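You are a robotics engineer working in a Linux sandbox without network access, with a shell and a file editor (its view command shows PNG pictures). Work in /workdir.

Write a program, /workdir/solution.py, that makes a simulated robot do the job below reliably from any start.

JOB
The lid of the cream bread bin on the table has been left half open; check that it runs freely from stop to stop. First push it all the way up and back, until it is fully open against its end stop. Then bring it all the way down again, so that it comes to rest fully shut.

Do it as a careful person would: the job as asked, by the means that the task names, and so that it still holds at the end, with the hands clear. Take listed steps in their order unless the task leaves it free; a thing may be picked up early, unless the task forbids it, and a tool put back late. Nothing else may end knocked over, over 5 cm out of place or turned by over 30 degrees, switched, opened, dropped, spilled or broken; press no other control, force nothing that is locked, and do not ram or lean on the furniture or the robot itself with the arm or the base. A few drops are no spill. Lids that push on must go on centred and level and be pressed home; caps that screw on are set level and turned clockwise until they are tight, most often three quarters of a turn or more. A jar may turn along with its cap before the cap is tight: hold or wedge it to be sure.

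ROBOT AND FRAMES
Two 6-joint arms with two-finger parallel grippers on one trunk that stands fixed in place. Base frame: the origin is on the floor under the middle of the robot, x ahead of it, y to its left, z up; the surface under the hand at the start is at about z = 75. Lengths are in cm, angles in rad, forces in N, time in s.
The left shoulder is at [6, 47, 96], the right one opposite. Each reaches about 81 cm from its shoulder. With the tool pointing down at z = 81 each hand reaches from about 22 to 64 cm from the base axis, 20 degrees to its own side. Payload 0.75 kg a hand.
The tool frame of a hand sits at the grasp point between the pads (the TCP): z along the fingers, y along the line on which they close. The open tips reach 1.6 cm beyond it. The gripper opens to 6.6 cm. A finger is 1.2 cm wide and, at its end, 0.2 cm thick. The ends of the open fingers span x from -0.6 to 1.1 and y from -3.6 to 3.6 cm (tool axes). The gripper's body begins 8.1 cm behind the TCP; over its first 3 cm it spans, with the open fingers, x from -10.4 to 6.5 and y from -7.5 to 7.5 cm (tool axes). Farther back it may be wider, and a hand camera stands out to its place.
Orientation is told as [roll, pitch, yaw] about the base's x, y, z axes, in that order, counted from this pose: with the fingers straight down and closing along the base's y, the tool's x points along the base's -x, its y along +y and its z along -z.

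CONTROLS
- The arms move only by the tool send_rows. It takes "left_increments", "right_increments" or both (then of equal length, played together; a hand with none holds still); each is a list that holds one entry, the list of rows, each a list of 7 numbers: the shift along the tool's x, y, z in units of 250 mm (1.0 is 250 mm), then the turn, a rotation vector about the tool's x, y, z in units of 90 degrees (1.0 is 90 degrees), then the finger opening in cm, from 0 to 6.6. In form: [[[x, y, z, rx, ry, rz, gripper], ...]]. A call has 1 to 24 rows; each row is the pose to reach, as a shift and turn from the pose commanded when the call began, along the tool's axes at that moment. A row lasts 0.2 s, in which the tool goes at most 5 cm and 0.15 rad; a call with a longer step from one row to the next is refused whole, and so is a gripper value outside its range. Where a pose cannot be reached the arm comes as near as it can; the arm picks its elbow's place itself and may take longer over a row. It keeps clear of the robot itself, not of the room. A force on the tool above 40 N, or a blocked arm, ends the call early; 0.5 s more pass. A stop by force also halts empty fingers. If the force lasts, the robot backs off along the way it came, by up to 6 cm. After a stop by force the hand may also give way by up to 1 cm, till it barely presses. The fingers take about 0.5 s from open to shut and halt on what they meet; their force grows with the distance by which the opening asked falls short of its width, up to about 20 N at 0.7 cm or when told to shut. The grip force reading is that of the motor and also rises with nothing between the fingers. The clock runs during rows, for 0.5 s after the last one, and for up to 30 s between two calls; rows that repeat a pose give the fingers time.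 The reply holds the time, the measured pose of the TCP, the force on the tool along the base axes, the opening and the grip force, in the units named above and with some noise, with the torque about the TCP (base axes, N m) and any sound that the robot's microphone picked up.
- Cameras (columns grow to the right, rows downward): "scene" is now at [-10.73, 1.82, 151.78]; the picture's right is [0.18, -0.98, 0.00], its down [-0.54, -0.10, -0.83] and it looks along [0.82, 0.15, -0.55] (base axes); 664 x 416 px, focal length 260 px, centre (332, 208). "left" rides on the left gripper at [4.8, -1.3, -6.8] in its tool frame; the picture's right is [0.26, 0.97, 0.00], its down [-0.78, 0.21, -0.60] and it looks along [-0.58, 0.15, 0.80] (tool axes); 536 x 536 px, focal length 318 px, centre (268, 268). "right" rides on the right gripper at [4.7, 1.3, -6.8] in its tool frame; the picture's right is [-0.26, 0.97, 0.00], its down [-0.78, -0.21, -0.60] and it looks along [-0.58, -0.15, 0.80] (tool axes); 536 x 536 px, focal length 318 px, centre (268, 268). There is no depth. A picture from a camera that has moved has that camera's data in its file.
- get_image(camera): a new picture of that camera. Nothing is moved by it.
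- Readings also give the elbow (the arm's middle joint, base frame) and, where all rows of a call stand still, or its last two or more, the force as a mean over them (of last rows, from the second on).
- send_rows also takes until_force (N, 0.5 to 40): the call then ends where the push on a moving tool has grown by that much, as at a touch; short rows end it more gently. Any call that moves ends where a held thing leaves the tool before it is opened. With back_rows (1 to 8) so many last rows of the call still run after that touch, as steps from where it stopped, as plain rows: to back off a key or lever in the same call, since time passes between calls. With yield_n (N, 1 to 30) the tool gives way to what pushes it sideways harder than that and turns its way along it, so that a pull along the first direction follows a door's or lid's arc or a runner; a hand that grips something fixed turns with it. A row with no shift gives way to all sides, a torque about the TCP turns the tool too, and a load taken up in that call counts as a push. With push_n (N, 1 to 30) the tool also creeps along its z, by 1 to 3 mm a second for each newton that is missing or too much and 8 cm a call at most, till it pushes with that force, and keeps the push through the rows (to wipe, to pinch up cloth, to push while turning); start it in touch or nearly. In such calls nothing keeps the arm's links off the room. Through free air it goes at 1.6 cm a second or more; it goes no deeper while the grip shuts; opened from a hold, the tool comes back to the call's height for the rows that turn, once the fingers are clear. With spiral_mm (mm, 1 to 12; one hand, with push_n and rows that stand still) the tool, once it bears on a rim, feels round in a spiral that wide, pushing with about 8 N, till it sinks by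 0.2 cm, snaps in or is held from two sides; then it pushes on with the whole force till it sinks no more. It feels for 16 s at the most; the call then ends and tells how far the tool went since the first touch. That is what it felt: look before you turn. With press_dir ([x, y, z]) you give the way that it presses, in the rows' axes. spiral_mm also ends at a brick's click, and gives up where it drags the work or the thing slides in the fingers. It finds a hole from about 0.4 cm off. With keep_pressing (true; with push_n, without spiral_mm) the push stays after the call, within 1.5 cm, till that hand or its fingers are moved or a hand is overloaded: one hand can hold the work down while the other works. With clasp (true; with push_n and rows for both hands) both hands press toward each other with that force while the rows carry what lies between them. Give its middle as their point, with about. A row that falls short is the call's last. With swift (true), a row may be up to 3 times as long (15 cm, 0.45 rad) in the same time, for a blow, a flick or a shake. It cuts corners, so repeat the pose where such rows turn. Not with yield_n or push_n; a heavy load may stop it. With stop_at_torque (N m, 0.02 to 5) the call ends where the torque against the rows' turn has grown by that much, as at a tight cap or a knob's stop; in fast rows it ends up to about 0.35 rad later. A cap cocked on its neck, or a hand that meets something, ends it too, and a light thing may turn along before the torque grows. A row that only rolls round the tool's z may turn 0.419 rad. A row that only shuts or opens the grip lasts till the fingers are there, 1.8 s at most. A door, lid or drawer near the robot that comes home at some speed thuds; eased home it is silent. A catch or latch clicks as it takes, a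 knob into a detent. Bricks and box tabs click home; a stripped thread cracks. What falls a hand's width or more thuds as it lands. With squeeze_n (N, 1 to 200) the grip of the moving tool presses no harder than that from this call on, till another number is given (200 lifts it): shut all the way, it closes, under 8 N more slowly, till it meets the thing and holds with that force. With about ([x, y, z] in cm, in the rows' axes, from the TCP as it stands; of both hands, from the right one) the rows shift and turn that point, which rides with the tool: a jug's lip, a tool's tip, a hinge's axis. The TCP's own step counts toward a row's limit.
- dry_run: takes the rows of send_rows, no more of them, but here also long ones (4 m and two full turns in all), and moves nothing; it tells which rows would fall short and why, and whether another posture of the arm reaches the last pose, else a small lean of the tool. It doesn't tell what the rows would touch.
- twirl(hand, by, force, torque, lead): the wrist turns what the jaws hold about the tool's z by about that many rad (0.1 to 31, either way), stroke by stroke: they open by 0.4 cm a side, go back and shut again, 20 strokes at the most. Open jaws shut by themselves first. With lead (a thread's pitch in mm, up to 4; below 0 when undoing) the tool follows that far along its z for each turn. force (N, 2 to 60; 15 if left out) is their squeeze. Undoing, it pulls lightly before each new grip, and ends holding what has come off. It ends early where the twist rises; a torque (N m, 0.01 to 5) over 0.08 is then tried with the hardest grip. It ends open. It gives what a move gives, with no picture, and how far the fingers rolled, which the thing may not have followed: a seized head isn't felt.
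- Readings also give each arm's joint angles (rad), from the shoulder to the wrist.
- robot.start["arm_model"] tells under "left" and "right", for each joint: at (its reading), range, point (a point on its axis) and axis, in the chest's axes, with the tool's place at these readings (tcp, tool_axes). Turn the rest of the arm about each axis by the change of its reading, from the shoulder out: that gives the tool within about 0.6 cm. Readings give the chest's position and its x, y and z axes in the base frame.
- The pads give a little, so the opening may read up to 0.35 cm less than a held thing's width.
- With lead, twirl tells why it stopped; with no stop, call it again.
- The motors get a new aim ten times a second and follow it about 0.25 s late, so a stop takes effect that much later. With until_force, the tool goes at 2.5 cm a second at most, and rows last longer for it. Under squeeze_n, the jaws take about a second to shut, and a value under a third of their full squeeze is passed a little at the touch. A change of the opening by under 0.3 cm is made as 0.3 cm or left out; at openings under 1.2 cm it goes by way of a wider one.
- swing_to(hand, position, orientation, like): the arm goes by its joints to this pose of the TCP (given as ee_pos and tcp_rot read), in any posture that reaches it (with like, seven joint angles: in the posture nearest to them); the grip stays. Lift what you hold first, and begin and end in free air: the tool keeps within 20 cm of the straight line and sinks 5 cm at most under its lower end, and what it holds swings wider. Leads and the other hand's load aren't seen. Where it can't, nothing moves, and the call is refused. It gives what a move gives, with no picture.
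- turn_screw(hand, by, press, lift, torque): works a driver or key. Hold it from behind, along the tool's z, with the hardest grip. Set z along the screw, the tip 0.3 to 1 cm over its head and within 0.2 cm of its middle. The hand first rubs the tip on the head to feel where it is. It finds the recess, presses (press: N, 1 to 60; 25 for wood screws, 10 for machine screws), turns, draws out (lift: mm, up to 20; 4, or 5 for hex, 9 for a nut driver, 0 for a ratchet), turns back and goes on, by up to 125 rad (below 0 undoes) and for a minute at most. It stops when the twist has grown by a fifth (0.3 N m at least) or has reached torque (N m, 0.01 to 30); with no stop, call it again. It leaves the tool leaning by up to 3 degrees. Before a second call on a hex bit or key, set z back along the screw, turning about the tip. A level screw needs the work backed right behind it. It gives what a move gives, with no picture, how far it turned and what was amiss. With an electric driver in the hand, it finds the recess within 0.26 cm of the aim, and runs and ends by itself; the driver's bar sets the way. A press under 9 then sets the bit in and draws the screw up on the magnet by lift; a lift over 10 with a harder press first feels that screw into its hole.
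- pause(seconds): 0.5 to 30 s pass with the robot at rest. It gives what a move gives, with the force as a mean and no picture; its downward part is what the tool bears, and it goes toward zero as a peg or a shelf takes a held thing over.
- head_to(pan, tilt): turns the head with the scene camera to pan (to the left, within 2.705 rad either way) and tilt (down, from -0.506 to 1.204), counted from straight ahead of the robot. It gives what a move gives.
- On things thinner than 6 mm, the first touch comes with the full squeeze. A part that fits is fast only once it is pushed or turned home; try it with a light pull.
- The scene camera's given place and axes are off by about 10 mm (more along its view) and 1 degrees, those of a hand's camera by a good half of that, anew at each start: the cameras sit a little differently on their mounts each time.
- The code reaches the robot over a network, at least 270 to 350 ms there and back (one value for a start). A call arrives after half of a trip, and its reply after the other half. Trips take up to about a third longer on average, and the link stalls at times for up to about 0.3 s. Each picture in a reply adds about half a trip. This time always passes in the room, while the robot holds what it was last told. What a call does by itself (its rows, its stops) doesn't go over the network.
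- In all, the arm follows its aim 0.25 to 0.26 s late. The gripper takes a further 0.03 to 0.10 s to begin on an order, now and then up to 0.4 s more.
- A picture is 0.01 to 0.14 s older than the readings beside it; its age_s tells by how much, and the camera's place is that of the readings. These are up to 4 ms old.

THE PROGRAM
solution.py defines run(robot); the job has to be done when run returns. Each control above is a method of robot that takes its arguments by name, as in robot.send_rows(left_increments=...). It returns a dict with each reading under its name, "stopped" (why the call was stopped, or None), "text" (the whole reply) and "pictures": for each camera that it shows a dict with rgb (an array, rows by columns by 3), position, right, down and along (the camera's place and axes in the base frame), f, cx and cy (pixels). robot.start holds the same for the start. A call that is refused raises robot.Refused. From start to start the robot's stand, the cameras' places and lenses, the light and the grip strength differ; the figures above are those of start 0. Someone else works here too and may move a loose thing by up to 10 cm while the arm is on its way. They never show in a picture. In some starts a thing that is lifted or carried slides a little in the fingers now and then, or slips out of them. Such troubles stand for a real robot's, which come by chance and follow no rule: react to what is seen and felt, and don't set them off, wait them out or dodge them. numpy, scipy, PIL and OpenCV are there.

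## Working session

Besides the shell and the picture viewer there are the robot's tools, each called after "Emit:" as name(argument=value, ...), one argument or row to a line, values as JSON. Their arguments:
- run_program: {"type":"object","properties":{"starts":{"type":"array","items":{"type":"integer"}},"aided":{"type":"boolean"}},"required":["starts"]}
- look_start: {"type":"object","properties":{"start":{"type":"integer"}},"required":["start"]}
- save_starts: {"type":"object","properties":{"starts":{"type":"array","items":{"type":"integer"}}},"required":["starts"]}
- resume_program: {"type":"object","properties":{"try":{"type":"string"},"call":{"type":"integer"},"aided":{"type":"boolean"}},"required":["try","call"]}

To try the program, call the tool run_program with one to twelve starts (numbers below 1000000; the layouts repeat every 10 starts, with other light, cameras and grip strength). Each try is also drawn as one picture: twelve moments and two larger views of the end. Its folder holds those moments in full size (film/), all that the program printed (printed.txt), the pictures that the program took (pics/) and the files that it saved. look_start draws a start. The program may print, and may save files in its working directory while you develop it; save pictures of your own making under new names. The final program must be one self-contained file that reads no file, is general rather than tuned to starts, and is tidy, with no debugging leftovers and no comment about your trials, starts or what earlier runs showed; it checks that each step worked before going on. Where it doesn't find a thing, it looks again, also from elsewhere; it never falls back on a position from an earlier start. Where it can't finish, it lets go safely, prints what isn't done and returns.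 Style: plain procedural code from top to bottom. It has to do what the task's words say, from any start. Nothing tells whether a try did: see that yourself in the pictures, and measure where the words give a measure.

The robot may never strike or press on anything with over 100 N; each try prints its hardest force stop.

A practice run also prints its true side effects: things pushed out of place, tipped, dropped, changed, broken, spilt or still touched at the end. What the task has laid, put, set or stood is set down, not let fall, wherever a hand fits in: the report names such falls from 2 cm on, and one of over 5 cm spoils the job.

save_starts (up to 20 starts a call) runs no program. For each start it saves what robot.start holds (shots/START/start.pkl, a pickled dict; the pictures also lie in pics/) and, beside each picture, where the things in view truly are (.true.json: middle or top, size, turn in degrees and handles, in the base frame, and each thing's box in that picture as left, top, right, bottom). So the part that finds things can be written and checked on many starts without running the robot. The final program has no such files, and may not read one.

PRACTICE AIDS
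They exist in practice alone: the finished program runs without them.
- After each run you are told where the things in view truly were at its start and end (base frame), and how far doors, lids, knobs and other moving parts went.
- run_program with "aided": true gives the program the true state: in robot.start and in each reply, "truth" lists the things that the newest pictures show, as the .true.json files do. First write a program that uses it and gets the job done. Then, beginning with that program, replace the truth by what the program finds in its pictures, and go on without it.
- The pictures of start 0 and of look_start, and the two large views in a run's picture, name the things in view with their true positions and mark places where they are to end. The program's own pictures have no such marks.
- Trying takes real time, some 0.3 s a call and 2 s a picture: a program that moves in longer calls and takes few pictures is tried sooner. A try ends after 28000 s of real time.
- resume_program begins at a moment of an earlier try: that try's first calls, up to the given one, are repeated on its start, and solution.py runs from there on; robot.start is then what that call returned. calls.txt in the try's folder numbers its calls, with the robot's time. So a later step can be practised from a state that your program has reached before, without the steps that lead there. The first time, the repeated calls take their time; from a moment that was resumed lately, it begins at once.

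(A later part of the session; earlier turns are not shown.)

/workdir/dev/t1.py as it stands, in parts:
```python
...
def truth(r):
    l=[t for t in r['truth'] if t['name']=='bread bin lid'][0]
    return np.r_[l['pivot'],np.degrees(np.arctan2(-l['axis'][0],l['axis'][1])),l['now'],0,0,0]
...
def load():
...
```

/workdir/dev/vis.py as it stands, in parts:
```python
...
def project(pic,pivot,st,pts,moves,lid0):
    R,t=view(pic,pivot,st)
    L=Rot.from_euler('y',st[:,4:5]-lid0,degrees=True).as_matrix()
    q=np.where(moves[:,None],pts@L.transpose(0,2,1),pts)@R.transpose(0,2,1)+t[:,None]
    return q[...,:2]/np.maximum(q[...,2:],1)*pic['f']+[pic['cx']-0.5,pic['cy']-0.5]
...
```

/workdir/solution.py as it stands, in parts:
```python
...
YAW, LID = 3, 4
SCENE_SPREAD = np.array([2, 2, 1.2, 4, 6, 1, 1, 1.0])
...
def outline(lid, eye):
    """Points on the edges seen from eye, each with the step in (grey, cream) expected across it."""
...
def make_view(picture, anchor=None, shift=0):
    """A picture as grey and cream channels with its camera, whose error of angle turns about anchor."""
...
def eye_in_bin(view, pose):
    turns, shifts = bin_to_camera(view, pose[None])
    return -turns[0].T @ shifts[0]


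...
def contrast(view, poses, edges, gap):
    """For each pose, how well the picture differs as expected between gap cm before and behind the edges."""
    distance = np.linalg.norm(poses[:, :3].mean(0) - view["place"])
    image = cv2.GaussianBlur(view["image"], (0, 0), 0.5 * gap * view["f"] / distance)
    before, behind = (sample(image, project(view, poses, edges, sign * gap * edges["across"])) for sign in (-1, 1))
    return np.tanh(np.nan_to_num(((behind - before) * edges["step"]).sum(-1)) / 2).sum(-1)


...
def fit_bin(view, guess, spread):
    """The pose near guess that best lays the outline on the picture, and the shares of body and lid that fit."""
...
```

```bash
cd /workdir; cat runs/005_start20/printed.txt | grep -v push | cut -c1-200; head -48 runs/005_start22/printed.txt | cut -c1-200
```

```text
  fit [(-2.0, [0.79, 0.3]), (34.6, [0.81, 1.0]), (34.7, [0.81, 1.0]), (34.7, [0.81, 1.0]), (34.8, [0.81, 1.0]), (70.5, [0.78, 0.42]), (70.8, [0.78, 0.4])]
The lid stands at 35 degrees.
  arm ('right', 46, 12, np.float64(0.4515277738578141))
   t 11 tcp [ 33.36 -15.9  103.48] err [0. 0. 0.] F [0.1 0.7 6.9] w 6.6 [0. 0. 0.]   | 35.0 [-12.1  -5.9  12.4] [59.5, -10.0, 76.0] -90.0 0
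   t 13 tcp [ 33.01 -15.28 102.93] err [0. 0. 0.] F [ -4.2 -11.9  -3.6] w 6.6 [ 1.   0.9 -1. ]   | 35.0 [-12.5  -5.3  11.8] [59.5, -10.0, 76.0] -90.0 0
  shift [-0.23 -0.56 -0.14] 0.11
  hand fit 18 [59.51 -9.76 75.94  0.33 34.92 -0.66  0.41 -0.24] [0.95 0.62]
   t 16 tcp [ 37.57 -14.26  99.32] err [0. 0. 0.] F [ -7.3 -10.5   0.1] w 6.6 [-1.  1. -1.]   | 35.0 [-7.9 -4.3  8.2] [59.5, -10.0, 76.0] -90.0 0
  shift [-0.25 -0.54 -0.16] 0.11
  hand fit 12 [59.4  -9.71 75.96  0.34 34.79 -0.59  0.15 -0.35] [0.89 0.54]
   t 18 tcp [ 39.86 -13.03  96.58] err [0. 0. 0.] F [-8.7 -9.9  0.5] w 6.6 [-1.  1. -1.]   | 35.0 [-5.6 -3.   5.5] [59.5, -10.0, 76.0] -90.0 0
  shift [-0.23 -0.61 -0.16] 0.1
  hand fit 8 [ 5.939e+01 -9.700e+00  7.599e+01  3.400e-01  3.477e+01 -5.600e-01
  6.000e-02 -3.800e-01] [0.83 0.56]
   t 20 tcp [ 41.26 -12.47  95.27] err [0. 0. 0.] F [-7.2 -6.2  2.9] w 3.6 [-1.  1. -1.]   | 35.0 [-4.2 -2.5  4.2] [59.5, -10.0, 76.0] -90.0 0
   t 22 tcp [ 43.35 -12.02  92.87] err [0. 0. 0.] F [-9.3 -9.9  2.2] w 3.6 [-1.  1. -1.]   | 35.0 [-2.1 -2.   1.8] [59.5, -10.0, 76.0] -90.0 0
   t 23 tcp [ 43.84 -11.76  92.84] err [0. 0. 0.] F [ -9.9 -10.5   1.5] w 3.6 [-1.  1. -1.]   | 35.0 [-1.7 -1.8  1.7] [59.5, -10.0, 76.0] -90.0 0
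   t 24 tcp [ 45.26 -11.24  91.08] err [0. 0. 0.] F [ -9.5 -10.3   3.4] w 3.6 [-1.  1. -1.]   | 35.0 [-0.2 -1.2 -0. ] [59.5, -10.0, 76.0] -90.0 0
   t 26 tcp [ 45.39 -11.19  91.12] err [0. 0. 0.] F [-6.8 -6.3  2.8] w 0.52 [-1.  1. -1.]   | 35.6 [-0.3 -1.2 -0.1] [59.5, -10.0, 76.0] -90.0 0
  gripped [ 5.938e+01 -9.610e+00  7.601e+01  3.400e-01  3.507e+01 -5.600e-01
  6.000e-02 -3.800e-01] [-0.01  0.09  0.02]
  lid 39.1   t 27 tcp [ 46.29 -11.19  91.82] err [-0.19 -0.01 -0.24] F [-13.8 -13.7   1.8] w 0.48 [-1.  1. -1.]   | 38.7 [-0.2 -1.2 -0.1] [59.5, -10.0, 76.0] -90.0 0
  lid 43.1   t 29 tcp [ 47.56 -11.17  92.75] err [-0.07  0.01 -0.17] F [-14.4 -14.3   0.7] w 0.48 [-1.  1. -1.]   | 43.1 [-0.2 -1.2 -0.2] [59.5, -10.0, 76.0] -90.0 0
  lid 47.1   t 30 tcp [ 48.86 -11.17  93.56] err [ 0.02 -0.   -0.14] F [-13.5 -13.7  -1.3] w 0.48 [-1.  1. -1.]   | 47.2 [-0.1 -1.2 -0.1] [59.5, -10.0, 76.0] -90.0 0
  lid 51.1   t 31 tcp [ 50.17 -11.18  94.24] err [ 0.07 -0.02 -0.15] F [-13.3 -14.   -2.9] w 0.48 [-1.  1. -1.]   | 51.3 [-0.1 -1.2 -0.2] [59.5, -10.0, 76.0] -90.0 0
  lid 55.1   t 33 tcp [ 51.34 -11.17  94.77] err [-0.06 -0.02 -0.23] F [-13.7 -13.1  -3.5] w 0.48 [-1.  1. -1.]   | 54.7 [-0.1 -1.2 -0.1] [59.5, -10.0, 76.0] -90.0 0
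  lid 59.1   t 34 tcp [ 52.68 -11.16  95.28] err [-0.07 -0.01 -0.23] F [-15.1 -13.2  -6. ] w 0.48 [-1.  1. -1.]   | 58.7 [-0.1 -1.2 -0.1] [59.5, -10.0, 76.0] -90.0 0
  lid 63.1   t 36 tcp [ 54.3  -11.18  95.76] err [ 0.18 -0.04 -0.17] F [-15.2 -15.1  -6.3] w 0.48 [-1.  1. -1.]   | 63.3 [ 0.  -1.2 -0.1] [59.5, -10.0, 76.0] -90.0 0
  lid 65.0   t 37 tcp [ 54.85 -11.19  95.92] err [ 0.06 -0.06 -0.17] F [-17.1 -14.1  -6.5] w 0.48 [-1.  1. -1.]   | 64.9 [-0.  -1.2 -0.1] [59.5, -10.0, 76.0] -90.0 0
  lid 69.0   t 39 tcp [ 56.22 -11.18  96.17] err [ 0.01 -0.05 -0.19] F [-18.2 -16.2  -8.3] w 0.48 [-1.  1. -1.]   | 68.7 [ 0.  -1.2 -0.1] [59.5, -10.0, 76.0] -90.0 0
  lid 73.0   t 40 tcp [ 57.61 -11.19  96.37] err [-0.02 -0.07 -0.17] F [-19.6 -16.2 -10. ] w 0.48 [-1.  1. -1.]   | 72.6 [ 0.  -1.2 -0.1] [59.5, -10.0, 76.0] -90.0 0
  lid 74.0   t 41 tcp [ 57.88 -11.16  96.42] err [-0.11 -0.04 -0.14] F [-19.7 -17.  -10. ] w 0.48 [-1.  1. -1.]   | 73.4 [-0.  -1.2 -0.1] [59.5, -10.0, 76.0] -90.0 0
  lid 75.0   t 42 tcp [ 58.29 -11.16  96.46] err [-0.06 -0.05 -0.13] F [-20.1 -17.5  -8.9] w 0.48 [-1.  1. -1.]   | 74.5 [-0.  -1.2 -0. ] [59.5, -10.0, 76.0] -90.0 0
  lid 76.0   t 44 tcp [ 58.72 -11.17  96.45] err [ 0.01 -0.06 -0.15] F [-19.7 -17.7 -10. ] w 0.48 [-1.  1. -1.]   | 75.7 [ 0.  -1.2 -0. ] [59.5, -10.0, 76.0] -90.0 0
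  lid 77.0   t 45 tcp [ 59.06 -11.17  96.48] err [-0.01 -0.06 -0.13] F [-20.3 -17.   -8.5] w 0.48 [-1.  1. -1.]   | 76.6 [ 0.1 -1.2 -0.1] [59.5, -10.0, 76.0] -90.0 0
  lid 78.0   t 46 tcp [ 59.45 -11.17  96.49] err [ 0.02 -0.06 -0.12] F [-21.5 -18.3  -8.5] w 0.48 [-1.  1. -1.]   | 77.7 [ 0.1 -1.2 -0.1] [59.5, -10.0, 76.0] -90.0 0
  lid 79.0   t 47 tcp [ 59.73 -11.17  96.54] err [-0.06 -0.07 -0.07] F [-25.8 -20.1  -7.6] w 0.48 [-1.  1. -1.]   | 78.0 [ 0.  -1.2 -0.1] [59.5, -10.0, 76.1] -90.0 0
  fit [(-1.9, [0.64, 0.3]), (16.1, [0.64, 0.04]), (28.5, [0.65, 0.33]), (39.9, [0.65, 0.28]), (58.6, [0.7, 0.17]), (77.4, [0.72, 0.65]), (78.3, [0.72, 0.68])]
  lid 75.0   t 52 tcp [ 58.63 -11.16  96.47] err [ 0.28 -0.05 -0.12] F [23.  12.8  0.2] w 0.48 [ 1. -1.  1.]   | 75.5 [ 0.  -1.2 -0. ] [59.5, -10.0, 76.0] -90.0 0
  lid 71.0   t 53 tcp [ 56.79 -11.16  96.24] err [-0.13 -0.04 -0.22] F [21.9 12.4 -0.6] w 0.48 [ 1. -1.  1.]   | 70.3 [-0.  -1.2 -0.2] [59.5, -10.0, 76.0] -90.0 0
  lid 67.0   t 55 tcp [ 55.68 -11.16  96.05] err [ 0.18 -0.03 -0.19] F [21.5 12.7 -1.9] w 0.48 [ 1. -1.  1.]   | 67.1 [ 0.1 -1.2 -0.2] [59.5, -10.0, 76.0] -90.0 0
  lid 63.0   t 56 tcp [ 54.04 -11.18  95.65] err [-0.06 -0.04 -0.27] F [22.7 13.4 -4.9] w 0.48 [ 1. -1.  1.]   | 62.5 [ 0.  -1.2 -0.1] [59.5, -10.0, 76.0] -90.0 0
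  lid 59.0   t 58 tcp [ 52.64 -11.19  95.2 ] err [-0.08 -0.04 -0.3 ] F [21.8 14.  -7.2] w 0.48 [ 1. -1.  1.]   | 58.5 [-0.1 -1.2 -0.2] [59.5, -10.0, 76.0] -90.0 0
  lid 55.0   t 59 tcp [ 51.41 -11.2   94.74] err [ 0.03 -0.05 -0.25] F [23.3 16.5 -8.2] w 0.48 [ 1. -1.  1.]   | 54.8 [ 0.  -1.2 -0.2] [59.5, -10.0, 76.0] -90.0 0
  lid 51.0   t 60 tcp [ 50.06 -11.19  94.18] err [-0.01 -0.03 -0.2 ] F [ 24.   16.3 -11.1] w 0.48 [ 1. -1.  1.]   | 51.0 [-0.  -1.2 -0.1] [59.4, -10.0, 76.0] -90.0 0
  lid 47.0   t 62 tcp [ 48.82 -11.2   93.81] err [ 0.01 -0.03  0.12] F [ 22.8  16.4 -11.4] w 0.48 [ 1. -1.  1.]   | 48.7 [-0.1 -1.2 -0.2] [58.9, -10.0, 76.0] -90.0 0
  lid 43.0   t 63 tcp [ 47.58 -11.14  93.25] err [-0.03  0.04  0.34] F [ 21.2  14.6 -10.9] w 0.48 [ 1. -1.  1.]   | 45.7 [-0.1 -1.2 -0.2] [58.7, -10.0, 76.0] -90.0 0
  lid 39.0   t 65 tcp [ 46.44 -11.15  92.51] err [-0.02  0.03  0.47] F [ 20.6  15.6 -10.7] w 0.48 [ 1. -1.  1.]   | 42.0 [-0.2 -1.2 -0.2] [58.7, -10.0, 76.0] -90.0 0
  lid 35.0   t 66 tcp [ 45.25 -11.14  91.59] err [-0.12  0.05  0.49] F [17.7 14.6 -7.3] w 0.52 [ 1.  -0.6  1. ]   | 37.8 [-0.1 -1.2 -0.1] [58.7, -10.0, 76.0] -90.0 0
  lid 31.0   t 68 tcp [ 44.32 -11.14  90.7 ] err [-0.03  0.06  0.61] F [6.7 3.5 3.5] w 0.48 [1. 1. 1.]   | 34.2 [-0.2 -1.2 -0.2] [58.7, -10.0, 76.0] -90.0 0
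  lid 27.0   t 69 tcp [ 43.43 -11.12  89.82] err [0.02 0.08 0.82] F [ 4.7 -0.1  5. ] w 0.48 [1. 1. 1.]   | 30.9 [-0.2 -1.2 -0.2] [58.7, -10.0, 76.0] -90.0 0
  lid 23.0   t 70 tcp [ 42.27 -11.06  88.24] err [-0.27  0.15  0.38] F [-2.6 -5.1  9.1] w 0.48 [1. 1. 1.]   | 25.5 [-0.1 -1.2 -0.4] [58.7, -10.0, 76.0] -90.0 0
  lid 19.0   t 72 tcp [ 41.5  -10.9   86.63] err [-0.25  0.31 -0.02] F [-4.9 -2.1 10.2] w 0.4 [1. 1. 1.]   | 20.9 [ 0.1 -1.  -0.6] [58.7, -10.0, 76.0] -90.0 0
  lid 15.0   t 73 tcp [ 40.75 -10.89  85.31] err [-0.31  0.33 -0.09] F [-2.7  0.9  8.2] w 0.4 [1. 1. 1.]   | 16.9 [ 0.  -1.  -0.7] [58.7, -10.0, 76.0] -90.0 0
  lid 13.0   t 74 tcp [ 40.62 -10.9   85.06] err [-0.12  0.32  0.31] F [-6.2  3.3  8.4] w 0.4 [-0.1  1.   1. ]   | 16.1 [ 0.  -1.  -0.6] [58.7, -10.0, 76.0] -90.0 0
  lid 9.0   t 76 tcp [ 39.88 -10.94  83.35] err [-0.29  0.28 -0.08] F [-5.7  5.1  8.7] w 0.36 [1. 1. 1.]   | 11.1 [ 0.1 -1.  -0.8] [58.7, -10.0, 76.0] -90.0 0
  lid 5.0   t 77 tcp [ 39.44 -10.97  82.19] err [-0.26  0.25  0.12] F [-5.7  9.   6.4] w 0.36 [0.9 1.  1. ]   | 7.8 [ 0.1 -1.1 -0.8] [58.7, -10.0, 76.0] -90.0 0
  lid 4.0   t 78 tcp [ 39.29 -10.96  81.71] err [-0.31  0.26 -0.01] F [-4.7  7.5  6.5] w 0.36 [1. 1. 1.]   | 6.4 [ 0.1 -1.1 -0.8] [58.7, -10.0, 76.0] -90.0 0
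  lid 3.0   t 80 tcp [ 39.17 -10.97  81.38] err [-0.33  0.25  0.  ] F [-4.5  8.   6.1] w 0.36 [1. 1. 1.]   | 5.4 [ 0.1 -1.1 -0.8] [58.7, -10.0, 76.0] -90.0 0
  lid 2.0   t 81 tcp [ 39.08 -10.98  81.05] err [-0.33  0.25  0.02] F [-2.5  9.6  5.7] w 0.36 [1. 1. 1.]   | 4.5 [ 0.1 -1.1 -0.9] [58.7, -10.0, 76.0] -90.0 0
  lid 1.0   t 82 tcp [ 38.95 -11.    80.67] err [-0.38  0.23 -0.01] F [-2.   8.5  6.7] w 0.36 [1. 1. 1.]   | 3.4 [ 0.1 -1.1 -0.8] [58.7, -10.0, 76.0] -90.0 0
  lid 0.0   t 83 tcp [ 38.89 -10.99  80.37] err [-0.36  0.24  0.04] F [-4.7  8.6  6.6] w 0.36 [1. 1. 1.]   | 2.6 [ 0.1 -1.1 -0.8] [58.7, -10.0, 76.0] -90.0 0
  lid -1.0   t 85 tcp [ 38.81 -11.02  80.01] err [-0.37  0.21  0.03] F [-3.1  9.   5.3] w 0.36 [1. 1. 1.]   | 1.6 [ 0.1 -1.1 -0.9] [58.7, -10.0, 76.0] -90.0 0
  lid -2.0   t 86 tcp [ 38.69 -11.01  79.55] err [-0.42  0.22 -0.07] F [-4.4  8.6  4.9] w 0.36 [1. 1. 1.]   | 0.3 [ 0.1 -1.1 -0.9] [58.7, -10.0, 76.0] -90.0 0
  lid -3.0   t 87 tcp [ 38.7  -11.02  79.46] err [-0.35  0.21  0.19] F [-5.4  5.3  9.6] w 0.36 [1. 1. 1.]   | -0.0 [ 0.1 -1.1 -0.8] [58.7, -10.0, 76.0] -90.0 0
  lid -4.0   t 88 tcp [ 38.82 -11.04  79.32] err [-0.18  0.19  0.41] F [-7.3  2.5 12.1] w 0.32 [1. 1. 1.]   | -0.0 [ 0.2 -1.1 -1. ] [58.7, -10.0, 76.0] -90.0 0
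   t 91 tcp [ 38.63 -10.97  79.26] err [0. 0. 0.] F [-2.7 -1.2 -1.6] w 3.56 [1. 1. 1.]   | -0.0 [ 0.  -1.1 -1. ] [58.7, -10.0, 76.0] -90.0 0
   t 92 tcp [ 38.55 -12.23  78.66] err [0. 0. 0.] F [  5.    9.9 -10.1] w 3.56 [ 1. -1.  1.]   | -0.0 [-0.1 -2.3 -1.6] [58.7, -10.0, 76.0] -90.0 0
   t 93 tcp [ 38.76 -11.23  80.07] err [0. 0. 0.] F [ 0.4 -2.5 -8.6] w 3.6 [ 1. -1. -1.]   | -0.0 [ 0.2 -1.3 -0.2] [58.7, -10.0, 76.0] -90.0 0
   t 94 tcp [ 36.69 -11.85  81.46] err [0. 0. 0.] F [ 6.8 10.7 -9.9] w 3.6 [ 1. -1.  1.]   | -0.0 [-1.9 -1.9  1.2] [58.7, -10.0, 76.0] -90.0 0
   t 96 tcp [ 33.51 -12.55  85.23] err [0. 0. 0.] F [ 7.4 11.2 -9.2] w 3.6 [ 1. -1.  1.]   | -0.0 [-5.1 -2.7  4.9] [58.7, -10.0, 76.0] -90.0 0
   t 100 tcp [ 33.91 -11.67 103.13] err [0. 0. 0.] F [-0.9  0.3 -8.5] w 6.6 [ 1. -1. -1.]   | -0.0 [-4.7 -1.8 22.8] [58.7, -10.0, 76.0] -90.0 0
  fit [(0.4, [0.9, 0.48]), (0.5, [0.9, 0.5]), (28.8, [0.89, 0.13]), (42.7, [0.88, 0.13]), (64.9, [0.88, 0.23]), (80.9, [0.87, 0.52]), (81.1, [0.87, 0.52])]
The lid stands at 0 degrees.
Done: the lid ran up to its open stop and back, and rests shut.
  fit [(-3.1, [0.95, 0.5]), (34.6, [0.96, 0.98]), (34.8, [0.96, 0.98]), (34.9, [0.96, 0.98]), (68.8, [0.96, 0.55]), (69.0, [0.96, 0.54]), (69.3, [0.96, 0.54])]
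The lid stands at 35 degrees.
  arm ('right', 34, 18, np.float64(0.3453077541005475))
   t 12 tcp [ 37.1  -12.54 100.32] err [0. 0. 0.] F [0.9 1.9 6.5] w 6.59 [0. 0. 0.]   | 35.0 [-13.4  -7.5   9.2] [64.5, -5.0, 76.0] -90.0 0
   t 13 tcp [ 36.53 -11.93  99.84] err [0. 0. 0.] F [ -3.  -10.9  -1. ] w 6.59 [ 1.   0.6 -0.9]   | 35.0 [-14.   -6.9   8.7] [64.5, -5.0, 76.0] -90.0 0
  shift [-0.05 -0.33  0.89] 0.09
  hand fit 18 [63.99 -4.13 75.72  1.24 34.8   1.41 -0.59 -0.33] [0.91 0.81]
   t 16 tcp [ 40.76 -10.47  96.73] err [0. 0. 0.] F [ -8.1 -11.2   2. ] w 6.59 [-1.  1. -1.]   | 35.0 [-9.7 -5.5  5.6] [64.5, -5.0, 76.0] -90.0 0
  shift [-0.08 -0.3   0.89] 0.08
  hand fit 12 [63.95 -4.24 75.62  1.26 35.01  1.39 -0.52 -0.41] [0.83 0.77]
   t 19 tcp [43.44 -8.71 94.89] err [0. 0. 0.] F [ -9.8 -10.2   2.3] w 6.59 [-1.  1. -1.]   | 35.0 [-7.1 -3.7  3.8] [64.5, -5.0, 76.0] -90.0 0
  shift [-0.07 -0.33  0.86] 0.08
  hand fit 8 [64.09 -4.47 75.87  1.29 34.56  1.36 -0.94 -0.35] [0.68 0.73]
   t 21 tcp [45.38 -8.05 93.95] err [0. 0. 0.] F [ -9.7 -11.4   3.1] w 3.59 [-1.  1. -1.]   | 35.0 [-5.1 -3.1  2.9] [64.5, -5.0, 76.0] -90.0 0
   t 22 tcp [48.24 -7.22 92.29] err [0. 0. 0.] F [ -9.9 -11.5   3. ] w 3.59 [-1.  1. -1.]   | 35.0 [-2.3 -2.2  1.2] [64.5, -5.0, 76.0] -90.0 0
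   t 24 tcp [49.89 -6.25 90.83] err [0. 0. 0.] F [-10.6 -11.    3.6] w 3.59 [-1.  1. -1.]   | 35.0 [-0.6 -1.2 -0.3] [64.5, -5.0, 76.0] -90.0 0
   t 26 tcp [49.95 -6.11 90.81] err [0. 0. 0.] F [-8.4 -7.3  3.5] w 0.5 [-1.  1. -1.]   | 34.6 [-0.4 -1.1 -0.2] [64.5, -5.0, 76.0] -90.0 0
  gripped [64.08 -4.29 75.85  1.29 34.46  1.36 -0.94 -0.35] [-0.01  0.18 -0.02]
  lid 38.5   t 27 tcp [50.97 -6.07 91.69] err [-0.06  0.02 -0.07] F [-13.2 -13.1   6.3] w 0.5 [-1.  1. -1.]   | 38.3 [-0.4 -1.1 -0.1] [64.5, -5.0, 76.0] -90.0 0
  lid 42.5   t 29 tcp [52.03 -6.07 92.51] err [-0.14 -0.01 -0.13] F [-16.2 -14.3   4.3] w 0.5 [-1.  1. -1.]   | 41.9 [-0.4 -1.1 -0.1] [64.5, -5.0, 76.0] -90.0 0
  lid 46.5   t 30 tcp [53.51 -6.05 93.48] err [ 0.14 -0.02  0.05] F [-15.1 -13.9   3.1] w 0.5 [-1.  1. -1.]   | 46.6 [-0.3 -1.  -0.1] [64.5, -5.0, 76.0] -90.0 0
  lid 50.5   t 32 tcp [54.72 -6.05 94.16] err [ 0.1  -0.04  0.03] F [-14.9 -14.7   2.9] w 0.48 [-1.  1. -1.]   | 50.3 [-0.3 -1.  -0. ] [64.5, -5.0, 76.0] -90.0 0
  lid 54.5   t 33 tcp [56.11 -6.02 94.85] err [ 0.19 -0.04  0.1 ] F [-15.  -16.9   3.7] w 0.48 [-1.  1. -1.]   | 54.5 [-0.2 -1.  -0.1] [64.5, -5.0, 76.0] -90.0 0
  lid 58.5   t 34 tcp [57.33 -6.01 95.34] err [ 0.07 -0.06  0.06] F [-15.3 -16.9   2.4] w 0.48 [-1.  1. -1.]   | 58.0 [-0.2 -1.   0. ] [64.5, -5.0, 76.0] -90.0 0
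  lid 62.5   t 36 tcp [58.72 -6.03 95.81] err [ 0.09 -0.12  0.1 ] F [-15.6 -17.8   3.2] w 0.48 [-1.  1. -1.]   | 61.9 [-0.1 -1.   0. ] [64.5, -5.0, 76.0] -90.0 0
  lid 65.0   t 37 tcp [59.41 -6.01 95.96] err [-0.1  -0.11  0.03] F [-15.2 -17.6   2.2] w 0.46 [-1.  1. -1.]   | 63.8 [-0.1 -1.   0.1] [64.5, -5.0, 76.0] -90.0 0
  lid 69.0   t 39 tcp [61.2  -6.03 96.35] err [ 0.28 -0.17  0.15] F [-17.7 -19.4   3. ] w 0.46 [-1.  1. -1.]   | 68.7 [ 0. -1.  0.] [64.5, -5.0, 76.0] -90.0 0
  lid 73.0   t 40 tcp [62.54 -6.03 96.53] err [ 0.19 -0.2   0.15] F [-17.3 -18.7   3.4] w 0.44 [-1.  1. -1.]   | 72.4 [ 0. -1.  0.] [64.5, -5.0, 76.0] -90.0 0
  lid 74.0   t 42 tcp [62.95 -6.04 96.6 ] err [ 0.24 -0.22  0.2 ] F [-18.4 -20.6   2.9] w 0.44 [-1.  1. -1.]   | 73.4 [ 0.1 -1.   0.1] [64.5, -5.0, 76.0] -90.0 0
      push 18.6
  lid 75.0   t 43 tcp [63.36 -6.04 96.61] err [ 0.29 -0.22  0.18] F [-18.7 -20.4   3.3] w 0.44 [-1.  1. -1.]   | 74.6 [ 0.1 -1.   0.1] [64.5, -5.0, 76.0] -90.0 0
      push 18.9
  lid 76.0   t 44 tcp [63.69 -6.06 96.63] err [ 0.26 -0.25  0.19] F [-18.9 -20.5   1.9] w 0.44 [-1.  1. -1.]   | 75.5 [ 0.1 -1.1  0.1] [64.5, -5.0, 76.0] -90.0 0
      push 19.3
  lid 77.0   t 45 tcp [64.09 -6.05 96.64] err [ 0.3  -0.25  0.19] F [-19.3 -21.    2. ] w 0.44 [-1.  1. -1.]   | 76.5 [ 0.1 -1.   0. ] [64.5, -5.0, 76.0] -90.0 0
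      push 19.7
  lid 78.0   t 46 tcp [64.44 -6.05 96.64] err [ 0.29 -0.26  0.19] F [-18.7 -20.6   3. ] w 0.44 [-1.  1. -1.]   | 77.5 [ 0. -1.  0.] [64.5, -5.0, 76.0] -90.0 0
      push 19.1
  lid 79.0   t 48 tcp [64.63 -6.04 96.64] err [ 0.12 -0.26  0.19] F [-23.6 -23.7   2.8] w 0.44 [-1.  1. -1.]   | 78.0 [ 0.1 -1.   0. ] [64.5, -5.0, 76.0] -90.0 0
      push 24.2
  fit [(-2.8, [0.71, 0.31]), (14.8, [0.71, 0.11]), (27.2, [0.69, 0.17]), (39.3, [0.73, 0.26]), (57.6, [0.74, 0.14]), (65.0, [0.75, 0.0]), (77.9, [0.75, 0.46])]
  lid 75.0   t 53 tcp [63.38 -6.03 96.59] err [ 0.31 -0.21  0.16] F [21.1  9.8  7.7] w 0.44 [ 1. -1.  1.]   | 74.6 [ 0.1 -1.   0.1] [64.5, -5.0, 76.0] -90.0 0
  lid 71.0   t 54 tcp [61.71 -5.98 96.38] err [ 0.07 -0.13  0.08] F [17.6  7.2  6.6] w 0.44 [ 1. -1.  1.]   | 70.0 [ 0. -1. -0.] [64.5, -5.0, 76.0] -90.0 0
  lid 67.0   t 56 tcp [60.38 -5.97 96.1 ] err [ 0.16 -0.09  0.02] F [16.3  5.5  6.9] w 0.44 [ 1. -1.  1.]   | 66.3 [-0. -1.  0.] [64.5, -5.0, 76.0] -90.0 0
  lid 63.0   t 57 tcp [58.63 -5.96 95.61] err [-0.18 -0.05 -0.15] F [14.   4.1  6.8] w 0.46 [ 1. -1.  1.]   | 61.2 [ 0.  -1.  -0.1] [64.5, -5.0, 76.0] -90.0 0
  lid 59.0   t 58 tcp [57.59 -5.96 95.23] err [ 0.15 -0.02 -0.11] F [13.4  3.1  5.9] w 0.46 [ 1. -1.  1.]   | 58.2 [-0.  -1.  -0.2] [64.5, -5.0, 76.0] -90.0 0
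  lid 55.0   t 60 tcp [56.19 -5.93 94.65] err [ 0.09  0.04 -0.18] F [12.   2.7  3.3] w 0.46 [ 1. -1.  1.]   | 54.1 [-0.  -0.9 -0.1] [64.5, -5.0, 76.0] -90.0 0
  lid 51.0   t 61 tcp [54.55 -5.94 93.75] err [-0.24  0.06 -0.47] F [11.1  4.4  3.1] w 0.46 [ 1. -1.  1.]   | 49.0 [-0.1 -0.9 -0.2] [64.5, -5.0, 76.0] -90.0 0
```

View /workdir/runs/005_start22/film.png

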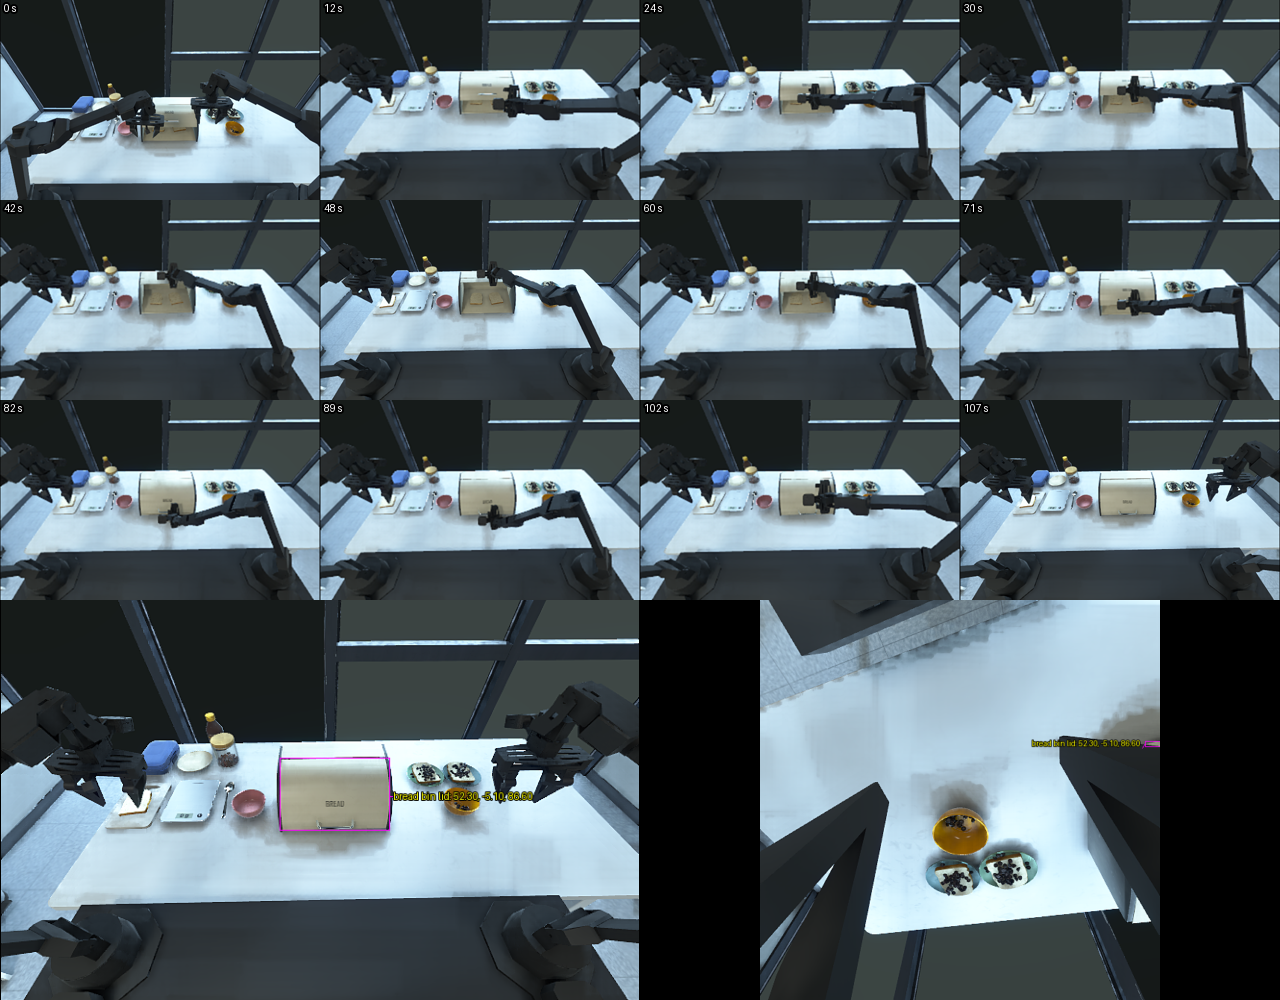

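```bash
cd /workdir; ls runs/005_start20 runs/005_start20/pics; cat runs/005_start20/pics/*scene.json | head -40 | tr -d '\n ' | cut -c1-800; echo; cat runs/005_start20/calls.txt | head -20; cat runs/005_start20/pics/*scene.true.json | head -c 600
```

```text
runs/005_start20:
calls.txt
film
film.png
pics
printed.txt
solution.py

runs/005_start20/pics:
000_left.json
000_left.png
000_right.json
000_right.png
000_scene.json
000_scene.png
004_scene.json
004_scene.png
005_right.json
005_right.png
009_right.json
009_right.png
011_right.json
011_right.png
014_right.json
014_right.png
041_scene.json
041_scene.png
087_scene.json
087_scene.png
{"position":[-11.64,1.18,149.74],"right":[0.1295,-0.9916,0.0],"down":[-0.7088,-0.0926,-0.6993],"along":[0.6934,0.0906,-0.7148],"f":315.6,"cx":332.0,"cy":208.0,"age_s":0.042}{"position":[-11.58,0.0,149.71],"right":[0.0003,-1.0,0.0],"down":[-0.7173,-0.0002,-0.6968],"along":[0.6968,0.0002,-0.7173],"f":315.6,"cx":332.0,"cy":208.0,"age_s":0.043}{"position":[-11.59,-0.02,149.71],"right":[0.0003,-1.0,-0.0002],"down":[-0.7172,-0.0001,-0.6968],"along":[0.6968,0.0003,-0.7172],"f":315.6,"cx":332.0,"cy":208.0,"age_s":0.047}{"position":[-11.58,0.0,149.71],"right":[0.0003,-1.0,0.0],"down":[-0.7173,-0.0002,-0.6968],"along":[0.6968,0.0002,-0.7173],"f":315.6,"cx":332.0,"cy":208.0,"age_s":0.041}

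1 1.9 s swing_to
2 3.4 s swing_to
3 4.7 s head_to
4 5.0 s get_image
5 9.1 s get_image
6 11.3 s swing_to
7 12.6 s send_rows
8 12.9 s get_image
9 15.5 s send_rows
10 15.8 s get_image
11 18.1 s send_rows
12 18.4 s get_image
13 20.3 s send_rows
14 21.7 s send_rows
15 22.9 s send_rows
16 24.1 s send_rows
17 25.8 s send_rows
18 27.2 s send_rows
19 28.6 s send_rows
20 30.1 s send_rowscat: 'runs/005_start20/pics/*scene.true.json': No such file or directory
```

```bash
cd /workdir/dev; cat > ds.py <<'E'
import sys,pickle,time,io,contextlib,glob,json; sys.path.insert(0,'..')
from solution import *
from t1 import truth
from PIL import Image
np.set_printoptions(precision=2,suppress=True,linewidth=220)
def loadpic(f):
    p=json.load(open(f[:-4]+'.json')); p={k:np.array(v) if isinstance(v,list) else v for k,v in p.items()}; p['rgb']=np.array(Image.open(f).convert('RGB')); return p
PIV={0:(59.5,-10),1:(54.5,-10),2:(64.5,-5)}
def scenes(tags=('scene','sup82','send')):
    D=[]
    for s in range(1,13):
        for r in pickle.load(open(f'../runs/004_start{s}/log.pkl','rb')):
            if r['tag'] in tags: D.append((s,r['tag'],r['pictures']['scene'],truth(r)))
    for d in sorted(glob.glob('../runs/0*_start*')):
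        if int(d.split('/')[2][:3])<5: continue
        s=int(d.split('start')[1]); fs=sorted(glob.glob(d+'/pics/*_scene.png'))
        if len(fs)!=4: continue
        for f,t,l in zip(fs[1:],('scene','sup82','send'),(35,78,0)):
            if t in tags: D.append((s,t,loadpic(f),np.r_[PIV[s%10%3],76,0,l,0,0,0.]))
    return D
E
cat > p4.py <<'E'
from ds import *
D=scenes()[int(sys.argv[1])::2]; out=[]
for s,t,pic,tr in D:
    v=make_view(pic); p0,_=fit_bin(v,tr,SCENE_SPREAD)
    fits=[fit_bin(v,np.r_[p0[:4],l,0,0,0],SCENE_SPREAD) for l in np.linspace(0,78,7)]
    out.append((s,t,pic,tr,fits))
pickle.dump(out,open(f'hyp{sys.argv[1]}.pkl','wb'))
E
(OMP_NUM_THREADS=1 python p4.py 0 & OMP_NUM_THREADS=1 python p4.py 1; wait)
cat > p5.py <<'E'
from ds import *
H=sorted(pickle.load(open('hyp0.pkl','rb'))+pickle.load(open('hyp1.pkl','rb')),key=lambda h:(h[1],h[0]))
def parts(v,p,gap):
    e=outline(p[LID],eye_in_bin(v,p)); out=[]
    for st in ([6,-20],[0,20],[12,0]):
        m=e['on_lid']&(e['step']==st).all(1)
        out.append(contrast(v,p[None],{**e,'step':e['step']*m[:,None]},gap)[0]/max(m.sum(),1))
    out.append(contrast(v,p[None],e,gap)[0])
    return np.array(out)
for s,t,pic,tr,fits in H:
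    v=make_view(pic); good=[f for f in fits if abs(f[0][4]-tr[4])<2]; bad=[f for f in fits if abs(f[0][4]-tr[4])>4 and -4<f[0][4]<83]
    g=max(good,key=lambda f:sum(f[1])); b=max(bad,key=lambda f:parts(v,f[0],0.5)[3])
    print(s,t,'good',np.round(g[1],2),parts(v,g[0],0.5),'bad',round(b[0][4]),np.round(b[1],2),parts(v,b[0],0.5))
E
python p5.py
```

```text
1 scene good [0.85 0.92] [  0.74   0.65   0.55 172.37] bad -4 [0.83 0.28] [  0.     0.19   0.35 134.79]
2 scene good [0.99 1.  ] [  0.81   0.47   0.69 190.85] bad -3 [0.94 0.54] [  0.     0.21   0.53 156.69]
3 scene good [0.79 0.91] [  0.68   0.43   0.52 150.37] bad -2 [0.77 0.28] [  0.     0.19   0.16 115.3 ]
4 scene good [0.96 0.94] [  0.72   0.52   0.65 161.53] bad -1 [0.92 0.39] [  0.     0.18   0.11 119.92]
5 scene good [0.98 1.  ] [  0.72   0.57   0.68 192.63] bad -3 [0.94 0.52] [  0.     0.21   0.49 158.6 ]
6 scene good [0.81 1.  ] [  0.77   0.51   0.65 178.54] bad -2 [0.8  0.28] [  0.     0.22   0.32 143.86]
7 scene good [1.   0.96] [  0.72   0.57   0.64 175.1 ] bad -4 [0.95 0.24] [  0.     0.21   0.31 136.93]
8 scene good [0.99 1.  ] [  0.8    0.62   0.6  196.97] bad -3 [0.94 0.5 ] [  0.     0.23   0.52 160.09]
9 scene good [0.81 1.  ] [  0.72   0.63   0.47 172.29] bad -2 [0.78 0.3 ] [  0.     0.24   0.28 135.71]
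10 scene good [0.81 0.98] [  0.73   0.64   0.62 178.24] bad -3 [0.8  0.57] [  0.     0.25   0.34 140.52]
11 scene good [0.86 0.96] [  0.71   0.5    0.57 164.11] bad -3 [0.83 0.24] [  0.     0.23   0.3  130.35]
12 scene good [0.98 0.98] [  0.82   0.56   0.62 174.43] bad -3 [0.91 0.52] [  0.     0.22   0.58 138.64]
20 scene good [0.81 1.  ] [  0.78   0.65   0.69 186.38] bad -2 [0.79 0.3 ] [  0.     0.22   0.28 143.04]
21 scene good [0.95 0.96] [  0.81   0.55   0.74 180.5 ] bad -3 [0.92 0.31] [  0.     0.22   0.4  141.36]
22 scene good [0.97 0.98] [  0.66   0.68   0.57 192.78] bad -3 [0.95 0.5 ] [  0.     0.18   0.43 158.69]
1 send good [0.83 0.98] [  0.     0.44   0.68 171.86] bad 11 [0.82 0.07] [  0.07  -0.01  -0.03 137.14]
2 send good [0.86 0.78] [  0.     0.3    0.74 167.85] bad 12 [0.85 0.12] [  0.09   0.    -0.01 136.88]
3 send good [0.79 0.61] [  0.     0.31   0.58 149.56] bad 17 [0.77 0.  ] [ -0.    -0.    -0.03 117.98]
4 send good [0.98 0.78] [  0.     0.31   0.68 160.23] bad 11 [0.97 0.17] [  0.09   0.    -0.03 130.03]
5 send good [0.79 0.87] [  0.     0.38   0.7  163.44] bad 24 [0.77 0.11] [  0.02   0.03   0.12 127.12]
6 send good [0.8  0.72] [  0.     0.3    0.68 166.31] bad 37 [0.78 0.08] [  0.1   -0.01   0.06 126.32]
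7 send good [0.97 0.65] [  0.     0.34   0.68 175.03] bad 14 [0.97 0.02] [  0.04  -0.01  -0.03 140.2 ]
8 send good [0.8  0.83] [  0.     0.4    0.65 164.83] bad 13 [0.78 0.  ] [  0.04   0.    -0.01 131.62]
9 send good [0.83 0.91] [  0.     0.42   0.58 157.34] bad 29 [0.81 0.2 ] [ -0.04   0.03   0.15 120.47]
10 send good [0.85 0.67] [  0.     0.35   0.68 164.33] bad 24 [0.84 0.15] [  0.01  -0.01   0.07 127.85]
11 send good [0.84 0.67] [  0.     0.32   0.61 163.03] bad 28 [0.84 0.13] [ -0.01   0.     0.16 129.72]
12 send good [0.89 0.76] [  0.     0.34   0.68 159.28] bad 11 [0.89 0.16] [  0.1   -0.01  -0.02 128.56]
20 send good [0.9 0.5] [  0.     0.37   0.44 163.37] bad 29 [0.89 0.13] [ -0.08  -0.01   0.13 127.57]
21 send good [0.99 0.72] [  0.     0.29   0.81 179.95] bad 9 [0.98 0.3 ] [  0.11   0.02  -0.05 149.44]
22 send good [0.77 0.72] [  0.     0.47   0.68 163.91] bad 22 [0.76 0.02] [  0.02  -0.03   0.05 123.67]
1 sup82 good [0.7  0.57] [  0.78  -0.02   0.   109.21] bad -1 [0.63 0.33] [ 0.    0.21  0.02 98.72]
2 sup82 good [0.72 0.63] [ 0.55  0.07  0.   96.19] bad -3 [0.62 0.3 ] [ 0.    0.18  0.01 86.19]
3 sup82 good [0.72 0.71] [  0.86   0.01   0.   108.65] bad 40 [0.66 0.26] [-0.02  0.02  0.45 90.37]
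4 sup82 good [0.65 0.65] [ 0.64  0.05  0.   92.96] bad -1 [0.59 0.28] [ 0.    0.18  0.01 83.09]
5 sup82 good [0.78 0.86] [  0.76   0.11   0.   114.61] bad 39 [0.71 0.42] [ -0.02   0.05   0.49 101.77]
6 sup82 good [0.81 0.68] [  0.76   0.1    0.   120.86] bad -2 [0.7  0.31] [  0.     0.23  -0.   111.06]
7 sup82 good [0.78 0.54] [  0.71   0.01   0.   104.69] bad -1 [0.65 0.31] [ 0.    0.24 -0.01 93.99]
8 sup82 good [0.73 0.68] [  0.75  -0.02   0.   105.82] bad -3 [0.6  0.35] [ 0.    0.22  0.04 91.74]
9 sup82 good [0.79 0.63] [  0.86   0.03   0.   119.54] bad -2 [0.67 0.31] [  0.     0.19   0.02 100.96]
10 sup82 good [0.79 0.68] [  0.86   0.02   0.   122.45] bad -3 [0.69 0.33] [  0.     0.21   0.02 109.12]
11 sup82 good [0.72 0.6 ] [  0.74   0.02   0.   107.16] bad -1 [0.64 0.28] [ 0.    0.19  0.   92.81]
12 sup82 good [0.69 0.51] [ 0.55 -0.    0.   82.56] bad -3 [0.55 0.41] [ 0.    0.21  0.11 76.24]
20 sup82 good [0.72 0.69] [  0.82   0.03   0.   117.59] bad -2 [0.64 0.31] [  0.     0.22  -0.04 104.27]
21 sup82 good [0.78 0.57] [  0.56   0.06   0.   100.43] bad -1 [0.68 0.3 ] [ 0.    0.19 -0.03 95.36]
22 sup82 good [0.75 0.48] [  0.68  -0.02   0.   112.57] bad -3 [0.7  0.31] [  0.     0.17   0.02 109.39]
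```

```bash
cd /workdir/dev; cat > p6.py <<'E'
from ds import *
def draw(pic,v,p,k=4,crop=True):
    im=cv2.resize(np.ascontiguousarray(pic['rgb']),None,fx=k,fy=k,interpolation=cv2.INTER_CUBIC); raw=im.copy()
    e=outline(p[LID],eye_in_bin(v,p)); uv=project(v,p[None],e)[0]
    for u in uv: cv2.circle(im,tuple(((u+0.5)*k).astype(int)),1,(255,0,0),-1)
    c=((uv.min(0)+uv.max(0))/2*k).astype(int)
    return np.vstack([x[c[1]-240:c[1]+240,c[0]-320:c[0]+320] for x in (raw,im)])
if __name__=='__main__':
    ims=[]
    for s,t,pic,tr in scenes(('send',))[-3:]:
        v=make_view(pic); p,sh=fit_bin(v,tr,SCENE_SPREAD); print(p-tr); ims.append(draw(pic,v,p))
    Image.fromarray(np.hstack(ims)).save('../pics/a.png')
E
python p6.py
```

```text
[-0.66  0.   -0.16  0.18  0.26  0.18 -0.44  0.02]
[-0.42 -0.    0.35  0.5  -1.1   0.5   0.17 -0.01]
[-0.41  0.25 -0.18  1.23 -0.94  0.11 -0.23 -0.15]
```

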